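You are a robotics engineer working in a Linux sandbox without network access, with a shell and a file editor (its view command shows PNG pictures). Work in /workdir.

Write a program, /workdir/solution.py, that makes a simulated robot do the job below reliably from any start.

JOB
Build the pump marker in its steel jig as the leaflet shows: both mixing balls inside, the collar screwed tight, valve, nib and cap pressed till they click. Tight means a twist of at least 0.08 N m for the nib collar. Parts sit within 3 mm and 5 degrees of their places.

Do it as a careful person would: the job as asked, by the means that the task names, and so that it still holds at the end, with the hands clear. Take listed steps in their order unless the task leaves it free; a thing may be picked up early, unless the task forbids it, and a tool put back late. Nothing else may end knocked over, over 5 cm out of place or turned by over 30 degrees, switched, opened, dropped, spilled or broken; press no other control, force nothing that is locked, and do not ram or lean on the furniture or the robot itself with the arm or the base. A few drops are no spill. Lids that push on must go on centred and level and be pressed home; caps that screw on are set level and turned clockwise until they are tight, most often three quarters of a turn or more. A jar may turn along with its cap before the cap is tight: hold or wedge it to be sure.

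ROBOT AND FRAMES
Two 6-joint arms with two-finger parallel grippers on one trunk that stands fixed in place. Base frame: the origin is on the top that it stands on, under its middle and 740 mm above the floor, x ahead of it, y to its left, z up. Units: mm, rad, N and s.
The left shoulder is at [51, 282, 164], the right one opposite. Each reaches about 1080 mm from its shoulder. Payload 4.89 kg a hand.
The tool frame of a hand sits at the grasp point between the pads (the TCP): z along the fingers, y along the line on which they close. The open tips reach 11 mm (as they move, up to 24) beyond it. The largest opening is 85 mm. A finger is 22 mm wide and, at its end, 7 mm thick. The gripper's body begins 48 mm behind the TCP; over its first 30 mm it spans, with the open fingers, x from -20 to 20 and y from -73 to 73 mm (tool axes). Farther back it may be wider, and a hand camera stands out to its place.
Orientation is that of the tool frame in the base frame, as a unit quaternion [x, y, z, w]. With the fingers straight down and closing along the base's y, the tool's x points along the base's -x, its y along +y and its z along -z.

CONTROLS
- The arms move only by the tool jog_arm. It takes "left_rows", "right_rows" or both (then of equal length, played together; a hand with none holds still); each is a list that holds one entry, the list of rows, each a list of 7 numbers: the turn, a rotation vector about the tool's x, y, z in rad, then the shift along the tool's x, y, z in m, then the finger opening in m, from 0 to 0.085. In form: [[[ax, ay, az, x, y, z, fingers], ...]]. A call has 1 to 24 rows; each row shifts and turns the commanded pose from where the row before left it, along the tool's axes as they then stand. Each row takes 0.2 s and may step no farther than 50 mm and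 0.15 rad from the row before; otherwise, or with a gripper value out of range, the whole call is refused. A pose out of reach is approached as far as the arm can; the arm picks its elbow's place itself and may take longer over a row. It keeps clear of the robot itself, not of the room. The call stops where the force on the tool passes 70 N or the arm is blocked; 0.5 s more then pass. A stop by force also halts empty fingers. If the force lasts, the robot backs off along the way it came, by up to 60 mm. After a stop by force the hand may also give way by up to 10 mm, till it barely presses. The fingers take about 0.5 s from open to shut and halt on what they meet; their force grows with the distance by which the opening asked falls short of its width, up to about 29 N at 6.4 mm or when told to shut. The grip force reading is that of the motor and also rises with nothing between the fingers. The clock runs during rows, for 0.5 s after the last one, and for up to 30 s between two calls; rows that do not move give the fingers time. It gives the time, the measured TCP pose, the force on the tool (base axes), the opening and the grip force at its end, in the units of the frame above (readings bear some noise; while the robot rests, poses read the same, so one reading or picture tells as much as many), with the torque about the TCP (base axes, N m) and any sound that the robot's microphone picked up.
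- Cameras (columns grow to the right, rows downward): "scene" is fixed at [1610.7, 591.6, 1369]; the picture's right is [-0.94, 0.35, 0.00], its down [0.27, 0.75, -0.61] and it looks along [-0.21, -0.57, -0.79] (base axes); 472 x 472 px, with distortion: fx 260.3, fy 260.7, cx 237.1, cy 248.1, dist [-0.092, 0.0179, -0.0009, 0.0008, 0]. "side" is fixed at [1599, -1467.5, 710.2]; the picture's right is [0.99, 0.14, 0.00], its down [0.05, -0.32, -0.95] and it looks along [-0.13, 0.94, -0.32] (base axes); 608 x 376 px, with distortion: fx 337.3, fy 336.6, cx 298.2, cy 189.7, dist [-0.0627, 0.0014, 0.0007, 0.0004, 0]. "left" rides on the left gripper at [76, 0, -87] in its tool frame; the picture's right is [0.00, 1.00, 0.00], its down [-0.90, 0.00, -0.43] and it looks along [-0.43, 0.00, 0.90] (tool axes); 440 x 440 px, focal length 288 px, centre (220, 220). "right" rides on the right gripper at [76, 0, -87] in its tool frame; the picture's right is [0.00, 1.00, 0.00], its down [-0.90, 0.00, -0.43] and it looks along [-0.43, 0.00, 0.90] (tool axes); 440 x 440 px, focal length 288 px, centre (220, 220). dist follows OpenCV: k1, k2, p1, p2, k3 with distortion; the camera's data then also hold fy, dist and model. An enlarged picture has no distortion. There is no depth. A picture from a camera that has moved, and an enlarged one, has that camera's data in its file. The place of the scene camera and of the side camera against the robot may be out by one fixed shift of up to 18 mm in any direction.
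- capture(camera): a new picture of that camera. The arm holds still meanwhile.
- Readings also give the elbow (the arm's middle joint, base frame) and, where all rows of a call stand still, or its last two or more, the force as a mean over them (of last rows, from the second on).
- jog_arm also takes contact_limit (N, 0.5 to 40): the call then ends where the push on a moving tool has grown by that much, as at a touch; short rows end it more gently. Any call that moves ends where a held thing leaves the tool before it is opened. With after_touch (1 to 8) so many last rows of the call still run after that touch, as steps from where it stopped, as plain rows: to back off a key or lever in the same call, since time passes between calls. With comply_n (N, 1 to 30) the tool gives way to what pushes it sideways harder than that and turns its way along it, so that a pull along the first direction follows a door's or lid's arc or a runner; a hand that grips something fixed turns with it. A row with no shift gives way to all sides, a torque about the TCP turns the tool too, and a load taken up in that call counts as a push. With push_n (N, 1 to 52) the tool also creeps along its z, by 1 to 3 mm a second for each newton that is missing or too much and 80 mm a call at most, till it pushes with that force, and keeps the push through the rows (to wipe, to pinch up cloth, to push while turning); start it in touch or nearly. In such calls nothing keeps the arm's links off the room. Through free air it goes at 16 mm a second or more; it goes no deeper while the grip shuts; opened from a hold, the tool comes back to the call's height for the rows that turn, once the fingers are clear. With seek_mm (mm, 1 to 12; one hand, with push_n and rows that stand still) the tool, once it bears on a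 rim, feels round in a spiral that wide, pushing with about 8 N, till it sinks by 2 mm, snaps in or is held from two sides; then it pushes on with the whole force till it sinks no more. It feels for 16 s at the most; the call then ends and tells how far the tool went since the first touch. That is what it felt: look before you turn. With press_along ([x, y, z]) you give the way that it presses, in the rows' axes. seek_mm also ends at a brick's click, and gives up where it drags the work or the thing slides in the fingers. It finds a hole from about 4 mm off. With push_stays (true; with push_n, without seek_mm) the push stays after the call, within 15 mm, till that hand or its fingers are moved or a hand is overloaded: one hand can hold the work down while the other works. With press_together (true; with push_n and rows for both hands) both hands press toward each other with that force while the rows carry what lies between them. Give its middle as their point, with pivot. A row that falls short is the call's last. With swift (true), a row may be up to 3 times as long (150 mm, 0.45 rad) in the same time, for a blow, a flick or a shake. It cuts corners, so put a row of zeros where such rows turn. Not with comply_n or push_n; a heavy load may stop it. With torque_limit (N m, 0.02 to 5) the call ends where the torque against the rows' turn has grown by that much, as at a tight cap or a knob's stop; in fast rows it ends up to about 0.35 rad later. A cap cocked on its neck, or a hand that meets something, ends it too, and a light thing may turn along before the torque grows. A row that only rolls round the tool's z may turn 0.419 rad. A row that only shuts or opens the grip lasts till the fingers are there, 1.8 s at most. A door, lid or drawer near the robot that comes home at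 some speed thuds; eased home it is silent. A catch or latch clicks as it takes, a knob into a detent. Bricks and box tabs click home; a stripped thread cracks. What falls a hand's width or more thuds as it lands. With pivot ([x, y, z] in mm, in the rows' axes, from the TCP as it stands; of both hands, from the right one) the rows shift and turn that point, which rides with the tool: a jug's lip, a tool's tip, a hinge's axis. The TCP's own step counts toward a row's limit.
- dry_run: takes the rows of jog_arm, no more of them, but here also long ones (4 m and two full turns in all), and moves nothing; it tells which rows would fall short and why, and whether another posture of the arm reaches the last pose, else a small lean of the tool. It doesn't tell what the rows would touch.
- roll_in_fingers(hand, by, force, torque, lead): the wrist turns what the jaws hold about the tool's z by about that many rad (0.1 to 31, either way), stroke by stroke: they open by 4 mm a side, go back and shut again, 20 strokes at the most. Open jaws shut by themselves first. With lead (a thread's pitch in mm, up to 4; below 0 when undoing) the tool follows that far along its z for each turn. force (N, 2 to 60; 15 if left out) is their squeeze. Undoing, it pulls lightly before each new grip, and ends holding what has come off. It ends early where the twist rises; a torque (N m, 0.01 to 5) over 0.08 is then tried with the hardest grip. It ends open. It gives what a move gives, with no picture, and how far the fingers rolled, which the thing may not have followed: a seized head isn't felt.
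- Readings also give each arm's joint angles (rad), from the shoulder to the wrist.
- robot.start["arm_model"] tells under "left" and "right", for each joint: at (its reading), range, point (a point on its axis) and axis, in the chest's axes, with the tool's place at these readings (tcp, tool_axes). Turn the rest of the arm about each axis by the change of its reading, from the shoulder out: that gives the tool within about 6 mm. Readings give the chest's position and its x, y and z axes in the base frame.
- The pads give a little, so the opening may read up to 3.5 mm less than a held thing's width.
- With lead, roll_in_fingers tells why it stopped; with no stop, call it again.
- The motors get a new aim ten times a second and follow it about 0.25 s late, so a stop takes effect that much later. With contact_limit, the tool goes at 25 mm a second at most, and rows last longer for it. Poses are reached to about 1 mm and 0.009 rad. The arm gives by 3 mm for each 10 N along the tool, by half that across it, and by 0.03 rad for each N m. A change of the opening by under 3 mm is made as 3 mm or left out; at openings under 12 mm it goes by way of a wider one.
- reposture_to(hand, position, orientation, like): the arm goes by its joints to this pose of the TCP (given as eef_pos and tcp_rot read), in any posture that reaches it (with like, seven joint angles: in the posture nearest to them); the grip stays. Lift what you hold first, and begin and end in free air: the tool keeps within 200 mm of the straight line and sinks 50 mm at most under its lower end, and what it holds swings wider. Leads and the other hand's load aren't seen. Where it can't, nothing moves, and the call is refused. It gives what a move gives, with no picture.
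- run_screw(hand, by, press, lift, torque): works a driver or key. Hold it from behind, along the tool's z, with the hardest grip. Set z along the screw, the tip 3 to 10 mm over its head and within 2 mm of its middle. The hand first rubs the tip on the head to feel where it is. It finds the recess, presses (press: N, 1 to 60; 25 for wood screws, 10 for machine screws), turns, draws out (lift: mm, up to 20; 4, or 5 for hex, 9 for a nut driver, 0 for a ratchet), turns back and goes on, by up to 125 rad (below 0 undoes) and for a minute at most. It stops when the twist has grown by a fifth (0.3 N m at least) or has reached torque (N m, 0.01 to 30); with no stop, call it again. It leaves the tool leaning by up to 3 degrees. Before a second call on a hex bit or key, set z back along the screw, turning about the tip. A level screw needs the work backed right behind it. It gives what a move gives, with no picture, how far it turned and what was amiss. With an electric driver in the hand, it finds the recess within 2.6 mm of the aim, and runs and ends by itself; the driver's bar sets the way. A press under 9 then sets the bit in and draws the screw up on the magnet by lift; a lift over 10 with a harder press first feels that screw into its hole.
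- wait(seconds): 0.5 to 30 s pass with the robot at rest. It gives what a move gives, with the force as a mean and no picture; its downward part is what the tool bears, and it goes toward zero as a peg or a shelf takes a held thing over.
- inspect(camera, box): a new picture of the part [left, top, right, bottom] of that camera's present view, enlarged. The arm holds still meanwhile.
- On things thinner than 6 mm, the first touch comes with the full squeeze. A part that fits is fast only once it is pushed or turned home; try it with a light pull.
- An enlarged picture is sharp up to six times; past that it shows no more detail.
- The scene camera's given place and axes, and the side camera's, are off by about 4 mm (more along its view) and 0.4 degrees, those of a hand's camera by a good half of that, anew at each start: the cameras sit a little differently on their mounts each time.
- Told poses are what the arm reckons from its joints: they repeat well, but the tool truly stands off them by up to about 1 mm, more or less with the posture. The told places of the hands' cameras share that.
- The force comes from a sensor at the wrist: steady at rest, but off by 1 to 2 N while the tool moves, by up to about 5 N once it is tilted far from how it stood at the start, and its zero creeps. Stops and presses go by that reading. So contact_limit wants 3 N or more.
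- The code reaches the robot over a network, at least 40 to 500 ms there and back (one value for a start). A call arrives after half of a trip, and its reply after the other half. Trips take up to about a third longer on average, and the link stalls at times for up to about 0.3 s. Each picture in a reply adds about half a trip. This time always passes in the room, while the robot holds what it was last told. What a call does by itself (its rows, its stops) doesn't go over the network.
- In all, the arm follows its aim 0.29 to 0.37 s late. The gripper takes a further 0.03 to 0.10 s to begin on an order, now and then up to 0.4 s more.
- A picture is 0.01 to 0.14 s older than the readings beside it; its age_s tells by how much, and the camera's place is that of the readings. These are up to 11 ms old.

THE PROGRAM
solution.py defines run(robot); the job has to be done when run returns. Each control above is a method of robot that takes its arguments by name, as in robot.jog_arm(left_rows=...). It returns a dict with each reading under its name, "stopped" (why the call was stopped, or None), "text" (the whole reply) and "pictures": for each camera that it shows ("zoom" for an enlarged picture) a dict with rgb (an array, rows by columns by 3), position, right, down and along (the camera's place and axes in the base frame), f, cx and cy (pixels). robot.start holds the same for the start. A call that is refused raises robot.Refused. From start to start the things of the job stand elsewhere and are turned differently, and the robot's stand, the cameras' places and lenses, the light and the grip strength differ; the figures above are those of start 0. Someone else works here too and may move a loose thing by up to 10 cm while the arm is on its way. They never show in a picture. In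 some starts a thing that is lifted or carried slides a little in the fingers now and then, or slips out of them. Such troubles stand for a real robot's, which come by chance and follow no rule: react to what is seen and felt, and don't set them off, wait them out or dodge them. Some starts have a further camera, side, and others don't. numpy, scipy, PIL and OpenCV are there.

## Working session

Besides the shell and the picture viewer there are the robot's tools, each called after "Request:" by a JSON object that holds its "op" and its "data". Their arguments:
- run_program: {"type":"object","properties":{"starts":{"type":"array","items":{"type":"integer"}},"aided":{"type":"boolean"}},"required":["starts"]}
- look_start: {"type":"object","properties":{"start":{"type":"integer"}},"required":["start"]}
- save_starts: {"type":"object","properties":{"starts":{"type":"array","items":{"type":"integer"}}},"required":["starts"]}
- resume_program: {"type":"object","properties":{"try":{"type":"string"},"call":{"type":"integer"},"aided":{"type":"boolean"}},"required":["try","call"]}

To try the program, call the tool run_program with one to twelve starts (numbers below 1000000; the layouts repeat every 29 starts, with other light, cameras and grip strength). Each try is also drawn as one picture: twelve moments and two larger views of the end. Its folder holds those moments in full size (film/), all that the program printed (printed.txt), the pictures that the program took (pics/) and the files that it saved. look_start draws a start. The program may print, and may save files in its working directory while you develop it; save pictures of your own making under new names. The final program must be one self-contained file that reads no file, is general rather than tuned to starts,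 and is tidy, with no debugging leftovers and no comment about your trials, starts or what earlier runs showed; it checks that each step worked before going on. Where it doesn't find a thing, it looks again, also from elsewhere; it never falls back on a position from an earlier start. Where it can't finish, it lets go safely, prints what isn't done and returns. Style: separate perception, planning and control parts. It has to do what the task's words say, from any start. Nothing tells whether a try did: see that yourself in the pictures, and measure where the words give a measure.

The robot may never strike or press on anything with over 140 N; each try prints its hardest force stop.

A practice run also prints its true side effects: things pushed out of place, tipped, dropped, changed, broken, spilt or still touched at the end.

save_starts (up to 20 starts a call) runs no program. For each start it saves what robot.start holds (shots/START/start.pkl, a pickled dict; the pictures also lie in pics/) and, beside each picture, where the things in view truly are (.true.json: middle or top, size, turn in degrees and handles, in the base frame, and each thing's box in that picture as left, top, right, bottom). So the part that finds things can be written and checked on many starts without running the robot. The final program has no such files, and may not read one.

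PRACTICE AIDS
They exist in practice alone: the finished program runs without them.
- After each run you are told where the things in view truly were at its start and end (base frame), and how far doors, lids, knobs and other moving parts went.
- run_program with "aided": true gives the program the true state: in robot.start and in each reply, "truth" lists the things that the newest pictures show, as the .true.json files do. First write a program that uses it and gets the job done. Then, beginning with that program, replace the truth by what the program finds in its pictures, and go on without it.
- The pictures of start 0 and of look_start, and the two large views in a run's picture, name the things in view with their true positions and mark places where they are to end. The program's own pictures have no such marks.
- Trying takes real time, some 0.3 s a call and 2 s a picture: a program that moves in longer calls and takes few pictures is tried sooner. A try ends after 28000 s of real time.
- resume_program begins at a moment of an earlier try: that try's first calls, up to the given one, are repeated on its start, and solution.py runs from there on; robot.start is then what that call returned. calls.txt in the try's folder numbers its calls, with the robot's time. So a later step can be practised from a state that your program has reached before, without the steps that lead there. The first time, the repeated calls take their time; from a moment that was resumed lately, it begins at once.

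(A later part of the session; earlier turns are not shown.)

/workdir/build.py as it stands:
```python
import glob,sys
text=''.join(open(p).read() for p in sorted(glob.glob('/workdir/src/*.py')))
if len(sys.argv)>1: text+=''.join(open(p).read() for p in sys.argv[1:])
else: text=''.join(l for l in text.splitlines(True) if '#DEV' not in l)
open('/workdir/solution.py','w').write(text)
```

```bash
cd /workdir && cat src/22_search.py src/24_survey.py src/26_calibrate.py src/28_measure.py
```

```text
def ramp(values, none, full):
    return np.clip((values - none) / (full - none), 0, 1).astype(np.float32)


def tones(rgb):
    """Each pixel's warmth (red over blue), greenness and lightness, as logarithms that a colour cast only shifts."""
    red, green, blue = np.moveaxis(np.log(cv2.GaussianBlur(rgb.astype(np.float32), (0, 0), 0.6) + 8), -1, 0)
    return red - blue, green - (red + blue) / 2, blue


def bench_tone(views):
    """The bench's warmth and greenness: the commonest in these pictures, leaning to the greener."""
    warm, green, _ = (np.ravel(tone) for tone in tones(np.vstack([view.reduced(4).rgb for view in views])))
    counts, warms, greens = np.histogram2d(warm, green, (np.arange(-0.6, 0.45, 0.02), np.arange(-0.1, 0.3, 0.005)))
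    counts = ndimage.gaussian_filter(counts, 2) * np.exp(15 * greens[:-1])
    i, j = np.unravel_index(counts.argmax(), counts.shape)
    return warms[i] + 0.01, greens[j] + 0.0025


def glints(view, cell):
    """How much lighter each pixel is than all that lies round it at a ball's radius; `cell` is a pixel's size."""
    light = cv2.GaussianBlur(np.log(view.rgb[..., 2].astype(np.float32) + 8), (0, 0), 1.0 / cell)
    size = int(BALL.radius / cell)
    ring = np.abs(np.hypot(*np.mgrid[-size:size + 1, -size:size + 1]) - 0.85 * BALL.radius / cell) < 0.55
    return light - cv2.dilate(light, ring.astype(np.uint8))


class Paints:
    """How much each cell of a picture looks like each paint, from 0 to 1."""

    CELL = 1.5
    MARGIN = 90

    def __init__(self, view, bench):
        self.sharp = view
        self.view = view.reduced(self.CELL * view.f / view.eye[2])
        warm, green, light = tones(self.view.rgb)
        warm, green = warm - bench[0], green - bench[1]
        plain = (np.abs(warm) < 0.12) & (np.abs(green) < 0.03)
        if plain.mean() > 0.1:
            warm, green = warm - np.median(warm[plain]), green - np.median(green[plain])
        pink, blue = ramp(green, -0.3, -0.55), ramp(warm, -0.28, -0.5)
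        wood = ramp(warm, 0.27, 0.42) * ramp(green, -0.16, -0.08)
        grey = ramp(green, -0.02, -0.055) * (1 - np.maximum.reduce([pink, blue, wood]))
        top = (1 - np.maximum.reduce([pink, blue, wood, grey])) * ramp(green, 0.12, 0.06)
        ground = top + wood
        light = light - cv2.GaussianBlur(light * ground, (0, 0), 14) / (cv2.GaussianBlur(ground, (0, 0), 14) + 1e-6)
        dark = np.maximum(grey, ramp(light, -0.6, -1.0))
        self.maps = {"pink": pink, "blue": blue, "wood": wood, "ground": ground, "steel": grey,
                     "black": dark * ramp(light, 0.1, -0.3), "white": grey * ramp(light, -0.3, 0.3)}
        self.maps["glint"] = glints(self.view, self.CELL)
        self.in_sight = ~self.view.behind_hands(self.view.on_level(self.cells(), 0).reshape(-1, 3)).reshape(top.shape)
        wide = cv2.morphologyEx(((top > 0.6) & self.in_sight).astype(np.uint8), cv2.MORPH_OPEN, np.ones((9, 9)))
        self.on_bench = self.hull(np.argwhere(wide)[:, ::-1]) & self.in_sight

    def cells(self):
        return np.stack(np.meshgrid(*map(np.arange, self.view.size)), axis=-1)

    def hull(self, pixels):
        mask = np.zeros(self.view.size[::-1], np.uint8)
        if len(pixels):
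            cv2.fillConvexPoly(mask, cv2.convexHull(np.round(np.clip(pixels, -4000, 4000)).astype(np.int32)), 1)
        return mask > 0

    def explain(self, thing):
        """Takes a known thing out of the picture, so that nothing else is found in its place."""
        if thing.shape is LEAFLET:
            self.on_bench &= ~self.hull(self.view.project(carry(thing.pose, LEAFLET.corners)))
        elif isinstance(thing.shape, Shape):
            mask = np.any([self.hull(band) for band, _ in band_outlines(self.view, thing)], axis=0)
            mask = ndimage.binary_dilation(mask)
            for paint, values in self.maps.items():
                values[mask] = paint == "ground"

    def spots(self, shape, count):
        """The likeliest cells to belong to this shape: (likelihood, pixel)."""
        values = np.max([self.maps[paint] for *_, paint in shape.bands], axis=0) * self.on_bench
        size = 0.5 * shape.radius / self.CELL
        blob = cv2.GaussianBlur(values, (0, 0), size) - 0.5 * cv2.GaussianBlur(values, (0, 0), 2.5 * size)
        peaks = (blob == ndimage.maximum_filter(blob, 1 + int(2 * shape.reach / self.CELL))) & (blob > 0.1)
        return sorted(((blob[row, column], np.array([column, row], float)) for row, column in np.argwhere(peaks)),
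                      key=lambda spot: -spot[0])[:count]

    def match(self, thing, slack):
        """How well the thing's paints, with ground round them, fit within `slack` mm: (score, shift in cells)."""
        bands = band_outlines(self.view, thing)
        every = np.concatenate([band for band, _ in bands])
        corner = np.floor(every.min(axis=0)).astype(int) - 5
        labels = np.zeros((np.ceil(every.max(axis=0)).astype(int) + 6 - corner)[::-1], np.uint8)
        names = sorted({paint for _, paint in bands})
        for band, paint in bands:
            cv2.fillConvexPoly(labels, cv2.convexHull(np.round(8 * (band - corner)).astype(np.int32)),
                               1 + names.index(paint), cv2.LINE_8, 3)
        inside = labels > 0
        around = cv2.dilate(labels, np.ones((7, 7))) > cv2.dilate(labels, np.ones((3, 3)))
        layers = [(name, 0.7 * (labels == 1 + i) / inside.sum()) for i, name in enumerate(names)]
        reach = int(slack / self.CELL)
        size = np.array(labels.shape[::-1]) + 2 * reach
        cut = np.array([[1, 0, reach - corner[0]], [0, 1, reach - corner[1]]], float)
        scores = sum(cv2.matchTemplate(cv2.warpAffine(self.maps[name], cut, tuple(map(int, size)), flags=cv2.INTER_NEAREST),
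                                       weights.astype(np.float32), cv2.TM_CCORR)
                     for name, weights in layers + [("ground", 0.3 * around / around.sum())])
        _, best, _, place = cv2.minMaxLoc(scores)
        return best, np.array(place) - reach


def band_outlines(view, thing):
    """The pixels that span each band of a thing, with its paint, from the farthest band to the nearest."""
    bands = [(view.project(carry(thing.pose, points)), paint) for points, paint in thing.shape.band_corners]
    return bands if thing.axis @ (view.eye - thing.position) > 0 else bands[::-1]


def ground_level(board, points):
    """The height of the bench or the board under these points."""
    if board is None:
        return np.zeros(len(points))
    return BOARD_TOP * (np.abs(carry(inverse(board.pose), points)[:, :2]) < BOARD.corners[2, :2]).all(axis=1)


def resting(shape, rotation, view, pixel, board):
    """A thing that is turned this way, lies on the ground and has its middle at this pixel."""
    skin = shape.coarse_skin @ rotation.T
    position = view.on_level(pixel, shape.radius)
    for _ in range(2):
        position = view.on_level(pixel, (ground_level(board, skin + position) - skin[:, 2]).max())
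    return Thing(shape, frame(rotation, position))


def grounded(thing, board):
    """The thing's pose, set right on the ground if it is nearly there."""
    skin = carry(thing.pose, thing.shape.skin(1.5)[0])
    lift = (ground_level(board, skin) - skin[:, 2]).max()
    return raised(thing.pose, lift) if abs(lift) < 2.5 else thing.pose


def rest_rotations(shape, tilt):
    """The ways to turn a shape that rests at this tilt."""
    count = 24 if math.sin(tilt) > 0.1 else 4 if shape.six_sided else 1
    return [tipped(tilt, towards) for towards in np.arange(count) * math.pi / 12]


def refit(thing, views, others=(), slack=3.0, samples=50):
    """The thing with its edges fitted to the views that show it; its score is the share of edges borne out."""
    views = [view for view in views if view.shows(thing.position)]
    if not views:
        return None
    sights = [Sight(view, thing.shape, others) for view in views]
    lean = 0.002 if abs(thing.axis[2]) > 0.99 else 0.07 * slack
    spread = np.array([slack, slack, slack if len(views) > 1 else 1.0, lean, lean, 0.1 if thing.shape.six_sided else 1e-3])
    finest = min(np.linalg.norm(view.eye - thing.position) / view.f for view in views)
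    widths = [width for width in (4, 2.8, 2, 1.4, 1, 0.7, 0.5, 0.35, 0.25) if 0.8 * finest < width <= slack]

    def moved(x):
        return shift(*x[:3]) @ thing.pose @ frame(turn(x[3:]))

    x, shares = fit_edges(sights, lambda x: [inverse(view.pose) @ moved(x) for view in views], spread,
                          widths + widths[-1:], samples=samples)
    return Thing(thing.shape, moved(x), float(np.mean(shares)))


def guesses_at(shape, paints, pixel, board):
    """The few ways to rest near this pixel that match the paints best, the best one first."""
    kept = []
    for tilt in shape.rests + shape.leans:
        guesses = []
        for rotation in rest_rotations(shape, tilt):
            score, offset = paints.match(resting(shape, rotation, paints.view, pixel, board), shape.reach)
            guesses.append(replace(resting(shape, rotation, paints.view, pixel + offset, board), score=score))
        guesses.sort(key=lambda guess: -guess.score)
        kept += guesses[:1] + [guess for guess in guesses if angle_between(guess.axis, guesses[0].axis) > 1.5][:1]
    kept.sort(key=lambda guess: -guess.score)
    return [guess for guess in kept if guess.score > kept[0].score - 0.2]


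def search(shape, pictures, board, others):
    """The things of this shape that the pictures seem to show, the likeliest first."""
    spots = sorted(((likelihood, paints, pixel) for paints in pictures for likelihood, pixel in paints.spots(shape, 4)),
                   key=lambda spot: -spot[0])[:8]
    views, found = [paints.sharp for paints in pictures], []
    for guesses, paints in sorted(((guesses_at(shape, paints, pixel, board), paints) for _, paints, pixel in spots),
                                  key=lambda item: -item[0][0].score):
        if guesses[0].score < 0.4 or any(apart(guesses[0].pose, thing.pose)[0] < 1.6 * shape.radius for thing in found):
            continue
        fits = [fit for guess in guesses for fit in [refit(guess, views, others)] if fit is not None]
        for fit in fits:
            fit.score *= paints.match(fit, 2)[0]
        if fits:
            found.append(max(fits, key=lambda fit: fit.score))
    return sorted(found, key=lambda thing: -thing.score)


def search_balls(pictures, board):
    """The glints on the bench that may be balls, the brightest first."""
    spots, found = [], []
    for paints in pictures:
        values = paints.maps["glint"] * paints.on_bench
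        for row, column in np.argwhere((values == ndimage.maximum_filter(values, 7)) & (values > 0.12)):
            if paints.view.inside(np.array([column, row]), 4):
                spots.append(resting(BALL, np.eye(3), paints.view, (column, row), board))
                spots[-1].score = float(values[row, column])
    for spot in sorted(spots, key=lambda spot: -spot.score):
        if all(np.linalg.norm((spot.position - ball.position)[:2]) > 9 for ball in found):
            found.append(spot)
    return found


def variants(thing):
    """The other ways in which a roughly known thing may lie: turned end for end, tipped, or at another height."""
    if thing.shape is BALL:
        return [shift(*thing.position[:2], level + BALL.radius) for level in (0, BOARD_TOP)]
    if thing.shape is JIG:
        return [thing.pose]
    level = unit(np.cross(UP, thing.axis))
    leans = (0, -0.35, 0.35) if abs(thing.axis[2]) < 0.99 else (0,)
    poses = [frame(turn(level * lean) @ thing.pose[:3, :3], thing.position) for lean in leans]
    if thing.shape is not BARREL:
        poses += [pose @ frame(turn([math.pi, 0, 0])) for pose in poses]
    return poses


def closer_fit(thing, views, others):
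    """The best of a thing's variants in these close views, and by how much it beats those turned end for end."""
    slack = 2.0 if thing.shape is BALL else 3.0
    fits = [fit for pose in variants(thing) for fit in [refit(Thing(thing.shape, pose), views, others, slack, 40)] if fit]
    if not fits:
        return replace(thing, score=0.0), 0.0
    best = max(fits, key=lambda fit: fit.score)
    rivals = sorted((fit for fit in fits if fit.axis @ best.axis < 0), key=lambda fit: -fit.score)[:1]
    fits = sorted((refit(fit, views, others, 0.8, 120) or fit for fit in [best] + rivals), key=lambda fit: -fit.score)
    return fits[0], fits[0].score - (fits[1].score if rivals else 0)


class Plan:
    """The bench's top, pieced together from several pictures."""

    CELL = 3.0
    LOW, HIGH = np.array([50.0, -450.0]), np.array([850.0, 600.0])

    def __init__(self, pictures):
        self.pictures = pictures

    def layer(self, paint, z):
        """+1 where any picture shows this paint, -1 where they show another, 0 where none shows the bench."""
        x, y = np.meshgrid(*(np.arange(low, high, self.CELL) for low, high in zip(self.LOW, self.HIGH)))
        best = np.full(x.shape, -2.0, np.float32)
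        for paints in self.pictures:
            pixels = paints.view.project(np.stack([x, y, np.full_like(x, z)], axis=-1)).astype(np.float32)
            values = 2 * paints.maps[paint] * (paints.on_bench if paint == "wood" else 1) - 1
            values = np.where(paints.in_sight, values, -2).astype(np.float32)
            best = np.maximum(best, cv2.remap(values, pixels[..., 0], pixels[..., 1], cv2.INTER_NEAREST, borderValue=-2))
        return np.where(best < -1.5, 0, best).astype(np.float32)

    def find(self, layer, boxes, yaws):
        """The level pose at which boxes (low, high, weight) gather most from the layer, and that share."""
        half = int(max(np.linalg.norm(np.abs([low, high]).max(axis=0)) for low, high, _ in boxes) / self.CELL) + 1
        offsets = np.stack(np.meshgrid(*[np.arange(-half, half + 1) * self.CELL] * 2), axis=-1)
        best = (-np.inf, None)
        for yaw in yaws:
            local = offsets @ turn(UP * yaw)[:2, :2]
            weights = sum(weight * (box_distance(local, low, high) < 0) for low, high, weight in boxes)
            scores = cv2.filter2D(layer, -1, (weights / np.abs(weights).sum()).astype(np.float32), borderType=cv2.BORDER_CONSTANT)
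            _, score, _, place = cv2.minMaxLoc(scores)
            best = max(best, (score, shift(*(self.LOW + self.CELL * np.array(place))) @ spin(yaw)), key=lambda b: b[0])
        return best

    def outline(self, shape, score, pose):
        sights = [Sight(paints.sharp, shape) for paints in self.pictures]

        def moved(x):
            return pose @ shift(x[0], x[1]) @ spin(x[2])

        fits = [fit_edges(sights, lambda x: [inverse(sight.view.pose) @ moved(x) for sight in sights], [4, 10, 0.02],
                          [2.5, 1.5, 1, 0.7], start=[0, aside, 0], samples=150) for aside in (-8, 0, 8)]
        return Thing(shape, moved(max(fits, key=lambda fit: sum(fit[1]))[0]), score)

    def board(self):
        """The board and the two rings that stand on it."""
        corner = BOARD.corners[2, :2]
        boxes = [(-corner, corner, 2), (-corner - 15, corner + 15, -1)]
        board = self.outline(BOARD, *self.find(self.layer("wood", BOARD_TOP), boxes, np.radians(np.arange(-90, 90, 3))))
        ends = [[Thing(RING, board.pose @ spin(angle) @ shift(*place)) for place in RING_PLACES] for angle in (0, math.pi)]
        return [board] + max(ends, key=lambda rings: sum(
            max([paints.match(ring, 5)[0] for paints in self.pictures if paints.view.shows(ring.position)], default=0)
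            for ring in rings))

    def leaflet(self):
        half = LEAFLET.corners[1, 1]
        boxes = [((-25, -half), (0, half), -2), ((-25, -half - 30), (25, half + 30), 1)]
        return self.outline(LEAFLET, *self.find(self.layer("ground", 0), boxes, np.radians(np.arange(-45, 45, 1.5))))


class Survey:
    """What a set of pictures from above shows. Each thing that is accepted is taken out of the pictures."""

    LIKELY = {JIG: 0.2, BARREL: 0.2, CAP: 0.2, VALVE: 0.2, COLLAR: 0.2, NIB: 0.33, BALL: 0.16}
    POSSIBLE = 0.12

    def __init__(self, views, tone):
        plan = Plan([Paints(view, tone) for view in views])
        widest = min(view.f for view in views)
        self.pictures = [paints for paints in plan.pictures if paints.sharp.f > 1.2 * widest] or plan.pictures
        self.things, self.candidates = [], {}
        self.board, *rings = plan.board()
        self.accept([self.board, plan.leaflet()] + rings)

    def accept(self, things):
        self.things += things
        for thing, paints in itertools.product(things, self.pictures):
            paints.explain(thing)

    def likeliest(self, shape, count):
        """Up to so many things of this shape; less likely ones are kept among the candidates."""
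        solids = [thing for thing in self.things if isinstance(thing.shape, Shape)]
        found = search_balls(self.pictures, self.board) if shape is BALL else search(shape, self.pictures, self.board, solids)
        self.candidates[shape] = [thing for thing in found if thing.score > self.POSSIBLE][:count + 2]
        for thing in self.candidates[shape]:
            thing.pose = grounded(thing, self.board)
        return [thing for thing in found if thing.score > self.LIKELY[shape]][:count]

    def find_parts(self, shapes):
        """Accepts the loose parts, the plainest to see first."""
        for shape in self.LIKELY:
            if shape in shapes:
                self.accept(self.likeliest(shape, shapes.count(shape)))


def level_pose(jig):
    """A roughly fitted jig's pose, set flat on the bench."""
    return shift(*jig.position[:2], JIG.length / 2) @ spin(bearing(jig.pose[:, 0]))


def stack_sights(view, stack, others=()):
    return [Sight(view, thing.shape, [other for other in [*stack, *others] if other is not thing]) for thing in stack]


def calibrate(views, jig):
    """How the camera really sits on the hand, from views of the jig; also the jig as it then fits."""
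    def moved(x):
        return jig.pose @ shift(x[6], x[7]) @ spin(x[8])

    x, shares = fit_edges([Sight(view, JIG) for view in views],
                          lambda x: [inverse(nudged(view.told, x)) @ moved(x) for view in views],
                          [3, 3, 3, 0.01, 0.01, 0.01, 5, 5, 0.05], [4, 3, 2, 1.5, 1, 0.7, 0.5, 0.3, 0.2, 0.2], samples=150)
    return nudged(np.eye(4), x), Thing(JIG, moved(x), float(np.median(shares)))


def fit_stack(views, stack):
    """The jig as it stands in these views with the parts on it."""
    jig = stack[0]

    def change(x):
        return jig.pose @ shift(x[0], x[1]) @ spin(x[2]) @ inverse(jig.pose)

    x, shares = fit_edges([sight for view in views for sight in stack_sights(view, stack)],
                          lambda x: [inverse(view.pose) @ change(x) @ thing.pose for view in views for thing in stack],
                          [4, 4, 0.08], [4, 3, 2, 1.5, 1, 0.6, 0.4, 0.3], samples=100, worth=15)
    return Thing(JIG, change(x) @ jig.pose, float(np.mean(shares[::len(stack)])))


def register(view, stack):
    """The shift of a camera (own axes) that puts the stack in its known place; also the jig as it is then turned."""
    jig, fits = stack[0], []

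    def change(x):
        return jig.pose @ spin(x[3]) @ inverse(jig.pose)

    for widths in ([1.5, 1, 0.6, 0.4, 0.3], [5, 4, 3, 2, 1.5, 1, 0.6, 0.4, 0.3]):
        x, shares = fit_edges(stack_sights(view, stack),
                              lambda x: [inverse(view.pose @ shift(*x[:3])) @ change(x) @ thing.pose for thing in stack],
                              [widths[0]] * 3 + [0.05], widths, samples=120, worth=15)
        fits.append((shift(*x[:3]), Thing(JIG, change(x) @ jig.pose, shares[0])))
    return max(fits, key=lambda fit: fit[1].score)


def fit_level_shift(thing, view, others):
    """The thing as one view shows it, if it has only shifted a little on its ground."""
    x, shares = fit_edges([Sight(view, thing.shape, others)], lambda x: [inverse(view.pose) @ shift(*x) @ thing.pose],
                          [1.5, 1.5], [2, 1.5, 1, 0.6, 0.4, 0.25, 0.2], samples=100, worth=15)
    return Thing(thing.shape, shift(*x) @ thing.pose, shares[0])


def centred(held):
    """A held part's pose (tool frame) as the flat pads leave it: its axis midway between them."""
    axis = held[:3, 2]
    return frame(aligning(axis, unit(axis * [1, 0, 1])) @ held[:3, :3], held[:3, 3] * [1, 0, 1])


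def evidence(sights, shares):
    """The length of the edges that were borne out, beyond what chance would give."""
    return sum(sight.seen * (share - 0.25) for sight, share in zip(sights, shares))


def likeliest_poses(shape, starts, spread, pivot, others, views):
    """The two best poses that coarse fits find from many starts; each may move about `pivot` by `spread`."""
    sights = [Sight(view, shape, others) for view in views]
    free = np.flatnonzero(spread)
    fits = []
    for start in starts:
        def moved(x):
            return nudged(pivot, np.eye(6)[free].T @ x) @ inverse(pivot) @ start

        x, shares = fit_edges(sights, lambda x: [inverse(view.pose) @ moved(x) for view in views],
                              np.take(spread, free), [3, 2, 1.2, 0.7], samples=40)
        fits.append((evidence(sights, shares), moved(x)))
    fits.sort(key=lambda fit: -fit[0])
    LOG('      others', [(round(e), (inverse(pivot) @ p)[:3, 3].round().tolist(), round(math.degrees(angle_between(p[:3, 2], UP)))) for e, p in fits[:4]])  #DEV
    return [fits[0][1]] + [pose for _, pose in fits if apart(pose, fits[0][1])[0] > 2.5][:1]


def slid_poses(part, pivot, others, views):
    """The likeliest poses to which a held part may have slid and swung between the pads, which are at `pivot`."""
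    held = inverse(pivot) @ part.pose
    swings = (0,) if part.shape is BALL else (0, -0.13, 0.13, -0.28, 0.28, -0.45, 0.45)
    starts = [frame(turn([0, swing, 0])) @ held @ shift(z=slide) for swing in swings for slide in np.arange(-30, 31, 6.0)]
    starts = [pivot @ start for start in starts if abs(start[:3, 3] @ start[:3, 2]) < part.shape.length / 2 + 10]
    return likeliest_poses(part.shape, starts, [4, 0, 4, 0, 0.08, 0], pivot, others, views)


def perched_poses(part, pivot, others, views):
    """The likeliest poses of a part that may sit higher or lower on the stack than expected, or lean."""
    starts = [raised(part.pose, height) for height in (-7, -3.5, 4, 8, 12, 18, 25)]
    starts += [raised(part.pose, 5) @ frame(turn(0.2 * heading(angle))) for angle in np.arange(6) * math.pi / 3]
    return likeliest_poses(part.shape, starts, [3, 3, 3, 0.08, 0.08, 0], pivot, others, views)


@dataclass
class Measurement:
    """A part over the stack. The near camera has the stack `offset` from its known place."""
    part: Thing
    evidence: float
    offset: np.ndarray
    stack_evidence: float


def fit_on_stack(part, pivot, play, stack, near, far):
    """Fits a part and the stack under it to a picture from the working hand and one from the side.

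    The part may have shifted along and turned about the axes of `pivot` by about `play` (six numbers), and rolled
    about its own axis. The far camera is registered to the stack.
    """
    fitted = replace(part)
    sights = [Sight(view, part.shape, stack) for view in (near, far)]
    sights += [sight for pair in zip(*(stack_sights(view, stack, [fitted]) for view in (near, far))) for sight in pair]

    def place(x):
        eyes = inverse(near.pose), inverse(shift(*(x[6:9] + x[9:12])) @ far.pose)
        fitted.pose = nudged(pivot, x) @ inverse(pivot) @ part.pose @ spin(x[12])
        return [eye @ pose for pose in [fitted.pose] + [shift(*x[6:9]) @ thing.pose for thing in stack] for eye in eyes]

    spread = [*play, 1.2, 1.2, 0.6, 0.5, 0.5, 0.5, 0.1 if part.shape.six_sided else 0.001]
    x, shares = fit_edges(sights, place, spread, [2, 1.5, 1, 0.6, 0.4, 0.25, 0.2], samples=100, worth=15)
    place(x)
    fitted.score = float(np.average(shares[:2], weights=[sight.seen + 1e-3 for sight in sights[:2]]))
    LOG('     fit', part.shape.name, x[:3], np.degrees(x[3:6]), 'off', x[6:9], x[9:12], np.degrees(x[12]), np.array(shares), round(evidence(sights[:2], shares)), round(evidence(sights[2:], shares[2:])))  #DEV
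    return Measurement(fitted, evidence(sights[:2], shares), x[6:9], evidence(sights[2:], shares[2:]))


def count_balls(view, barrel):
    """How many balls glint in the dark at the bottom of the barrel, seen from straight above."""
    bottom = barrel.foot + 13 * UP
    scale = view.f / carry(inverse(view.pose), bottom)[2]
    light = np.log(cv2.GaussianBlur(view.rgb.astype(np.float32).mean(axis=2), (0, 0), 0.8 * scale) + 8)
    pixels = np.stack(np.meshgrid(*map(np.arange, view.size)), axis=-1)
    off_axis = np.linalg.norm(view.on_level(pixels, bottom[2]) - bottom, axis=-1)
    light -= np.percentile(light[off_axis < 9], 15)
    peaks = (light == ndimage.maximum_filter(light, int(7 * scale))) & (off_axis < 8)
    LOG("   glints", light[peaks], off_axis[peaks])  #DEV
    return ndimage.label(peaks & (light > 0.35))[1]
```

```bash
cd /workdir && python3 build.py && cat > lint.py <<'E'
import ast,re,collections
s=open('solution.py').read(); t=ast.parse(s)
words=collections.Counter(re.findall(r'[A-Za-z_]\w*',s))
print('once:',[w for n in ast.walk(t) for w in ([n.name] if isinstance(n,(ast.FunctionDef,ast.ClassDef)) else [n.id] if isinstance(n,ast.Name) and isinstance(n.ctx,ast.Store) else [n.attr] if isinstance(n,ast.Attribute) and isinstance(n.ctx,ast.Store) else [a.asname or a.name for a in n.names] if isinstance(n,(ast.Import,ast.ImportFrom)) else []) if words[w]<2])
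for f in ast.walk(t):
    if isinstance(f,ast.FunctionDef):
        loads={n.id for n in ast.walk(f) if isinstance(n,ast.Name) and isinstance(n.ctx,ast.Load)}
        st={n.id for n in ast.walk(f) if isinstance(n,ast.Name) and isinstance(n.ctx,ast.Store)}|{a.arg for a in f.args.args}
        u=st-loads-{'_','self'}
        if u: print('unused in',f.name,u)
import builtins
defined={n.id for n in ast.walk(t) if isinstance(n,ast.Name) and isinstance(n.ctx,ast.Store)}|{n.name for n in ast.walk(t) if isinstance(n,(ast.FunctionDef,ast.ClassDef,ast.ExceptHandler))}|{n.arg for n in ast.walk(t) if isinstance(n,ast.arg)}|{(a.asname or a.name) for n in ast.walk(t) if isinstance(n,(ast.Import,ast.ImportFrom)) for a in n.names}|set(dir(builtins))
print('undefined',{n.id for n in ast.walk(t) if isinstance(n,ast.Name)}-defined)
L=s.splitlines(); print(len(L),'lines; long:',sum(len(l)>120 for l in L))
import sys
if len(sys.argv)>1:
  for i,l in enumerate(L):
    if len(l)>120: print(i+1,len(l),l)
E
python3 lint.py 1
```

```text
once: ['MARGIN']
unused in edges {'eye'}
undefined set()
2369 lines; long: 27
434 125     return ((beside < (radii[:, None] + 10) ** 2) & (along > 0) & (along < np.linalg.norm(points - eye, axis=1))).any(axis=0)
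697 124         scores = sum(cv2.matchTemplate(cv2.warpAffine(self.maps[name], cut, tuple(map(int, size)), flags=cv2.INTER_NEAREST),
746 123     spread = np.array([slack, slack, slack if len(views) > 1 else 1.0, lean, lean, 0.1 if thing.shape.six_sided else 1e-3])
821 122     fits = [fit for pose in variants(thing) for fit in [refit(Thing(thing.shape, pose), views, others, slack, 40)] if fit]
847 121             best = np.maximum(best, cv2.remap(values, pixels[..., 0], pixels[..., 1], cv2.INTER_NEAREST, borderValue=-2))
858 130             scores = cv2.filter2D(layer, -1, (weights / np.abs(weights).sum()).astype(np.float32), borderType=cv2.BORDER_CONSTANT)
878 123         ends = [[Thing(RING, board.pose @ spin(angle) @ shift(*place)) for place in RING_PLACES] for angle in (0, math.pi)]
911 126         found = search_balls(self.pictures, self.board) if shape is BALL else search(shape, self.pictures, self.board, solids)
940 123                           [3, 3, 3, 0.01, 0.01, 0.01, 5, 5, 0.05], [4, 3, 2, 1.5, 1, 0.7, 0.5, 0.3, 0.2, 0.2], samples=150)
966 121                               lambda x: [inverse(view.pose @ shift(*x[:3])) @ change(x) @ thing.pose for thing in stack],
1010 122     starts = [frame(turn([0, swing, 0])) @ held @ shift(z=slide) for swing in swings for slide in np.arange(-30, 31, 6.0)]
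1368 123     tips = np.stack(np.meshgrid(np.arange(-16, 10, 1.0), [0.0], np.arange(-8, shape.length + 10, step)), -1).reshape(-1, 3)
1372 121         return np.minimum(np.minimum(-local[..., 2], PAD_LENGTH + local[..., 2]), PAD_HALF_WIDTH - np.abs(local[..., 0]))
1381 132         good = np.min([box_distance(skin, *box).min(axis=1) for box in BODY_BOXES[:1] + finger_boxes(2 * radius)[3::4]], axis=0) > 4
1433 123     spins = np.arange(6) * math.pi / 3 if shape.six_sided else np.arange(24) * math.pi / 12 - bearing(inverse(held)[:3, 1])
1460 123                         gaps = fingertip_gaps(world, end[:3, :3] @ axes, carry(raised(end, height), places), width, others)
1462 126                         late = np.where(gaps >= LEAST_GAP + 0.3, np.minimum(late, cost + 0.3 * np.maximum(3 - gaps, 0)), late)
1507 124         move.opening = widest_opening(world, [between(pose, start, share) for share in (0, 0.1, 0.22, 0.45, 0.7, 1)], width)
1508 133         if move.opening is None or min(world.room(between(pose, end, share), width, [part]) for share in (0.17, 0.5, 1)) < LEAST_GAP:
1535 123     room = 1.3 * np.abs(box_distance(carry(inverse(board.pose), spots)[:, :2], BOARD.corners[0, :2], BOARD.corners[2, :2]))
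1608 126             if world.distance(line, world.stack if thing in world.stack else [thing]).min() > 4 and world.room(pose, 85) > 15:
1641 124         (560, 500, 1.7, 0.6), (300, 450, 2.2, 0.65), (330, 100, 2.8, 0.5), (330, -200, -2.2, 0.5), (600, -300, -1.4, 0.6))],
1719 122     """The working hand. It goes round the known things and keeps track of its load, whose pose is in the tool's frame."""
1790 121             if self.aim[2, 3] < self.CLEAR and pose[2, 3] > self.aim[2, 3] - 5 and self.world.room(pose, self.width) > 0:
1896 152             elif apart(jig.pose, world.stack[0].pose)[0] > 5 or abs(wrap(bearing((inverse(jig.pose) @ world.stack[0].pose)[:, 0]), math.pi / 3)) > 0.08:
2179 121             if close and self.off_axis(part.foot) < 0.9 and (step.shape is BALL or angle_between(part.axis, UP) < 0.025):
2235 124         """Tells whether the step's part sits straight on the stack, its foot at most so high; only then it counts to it."""
```

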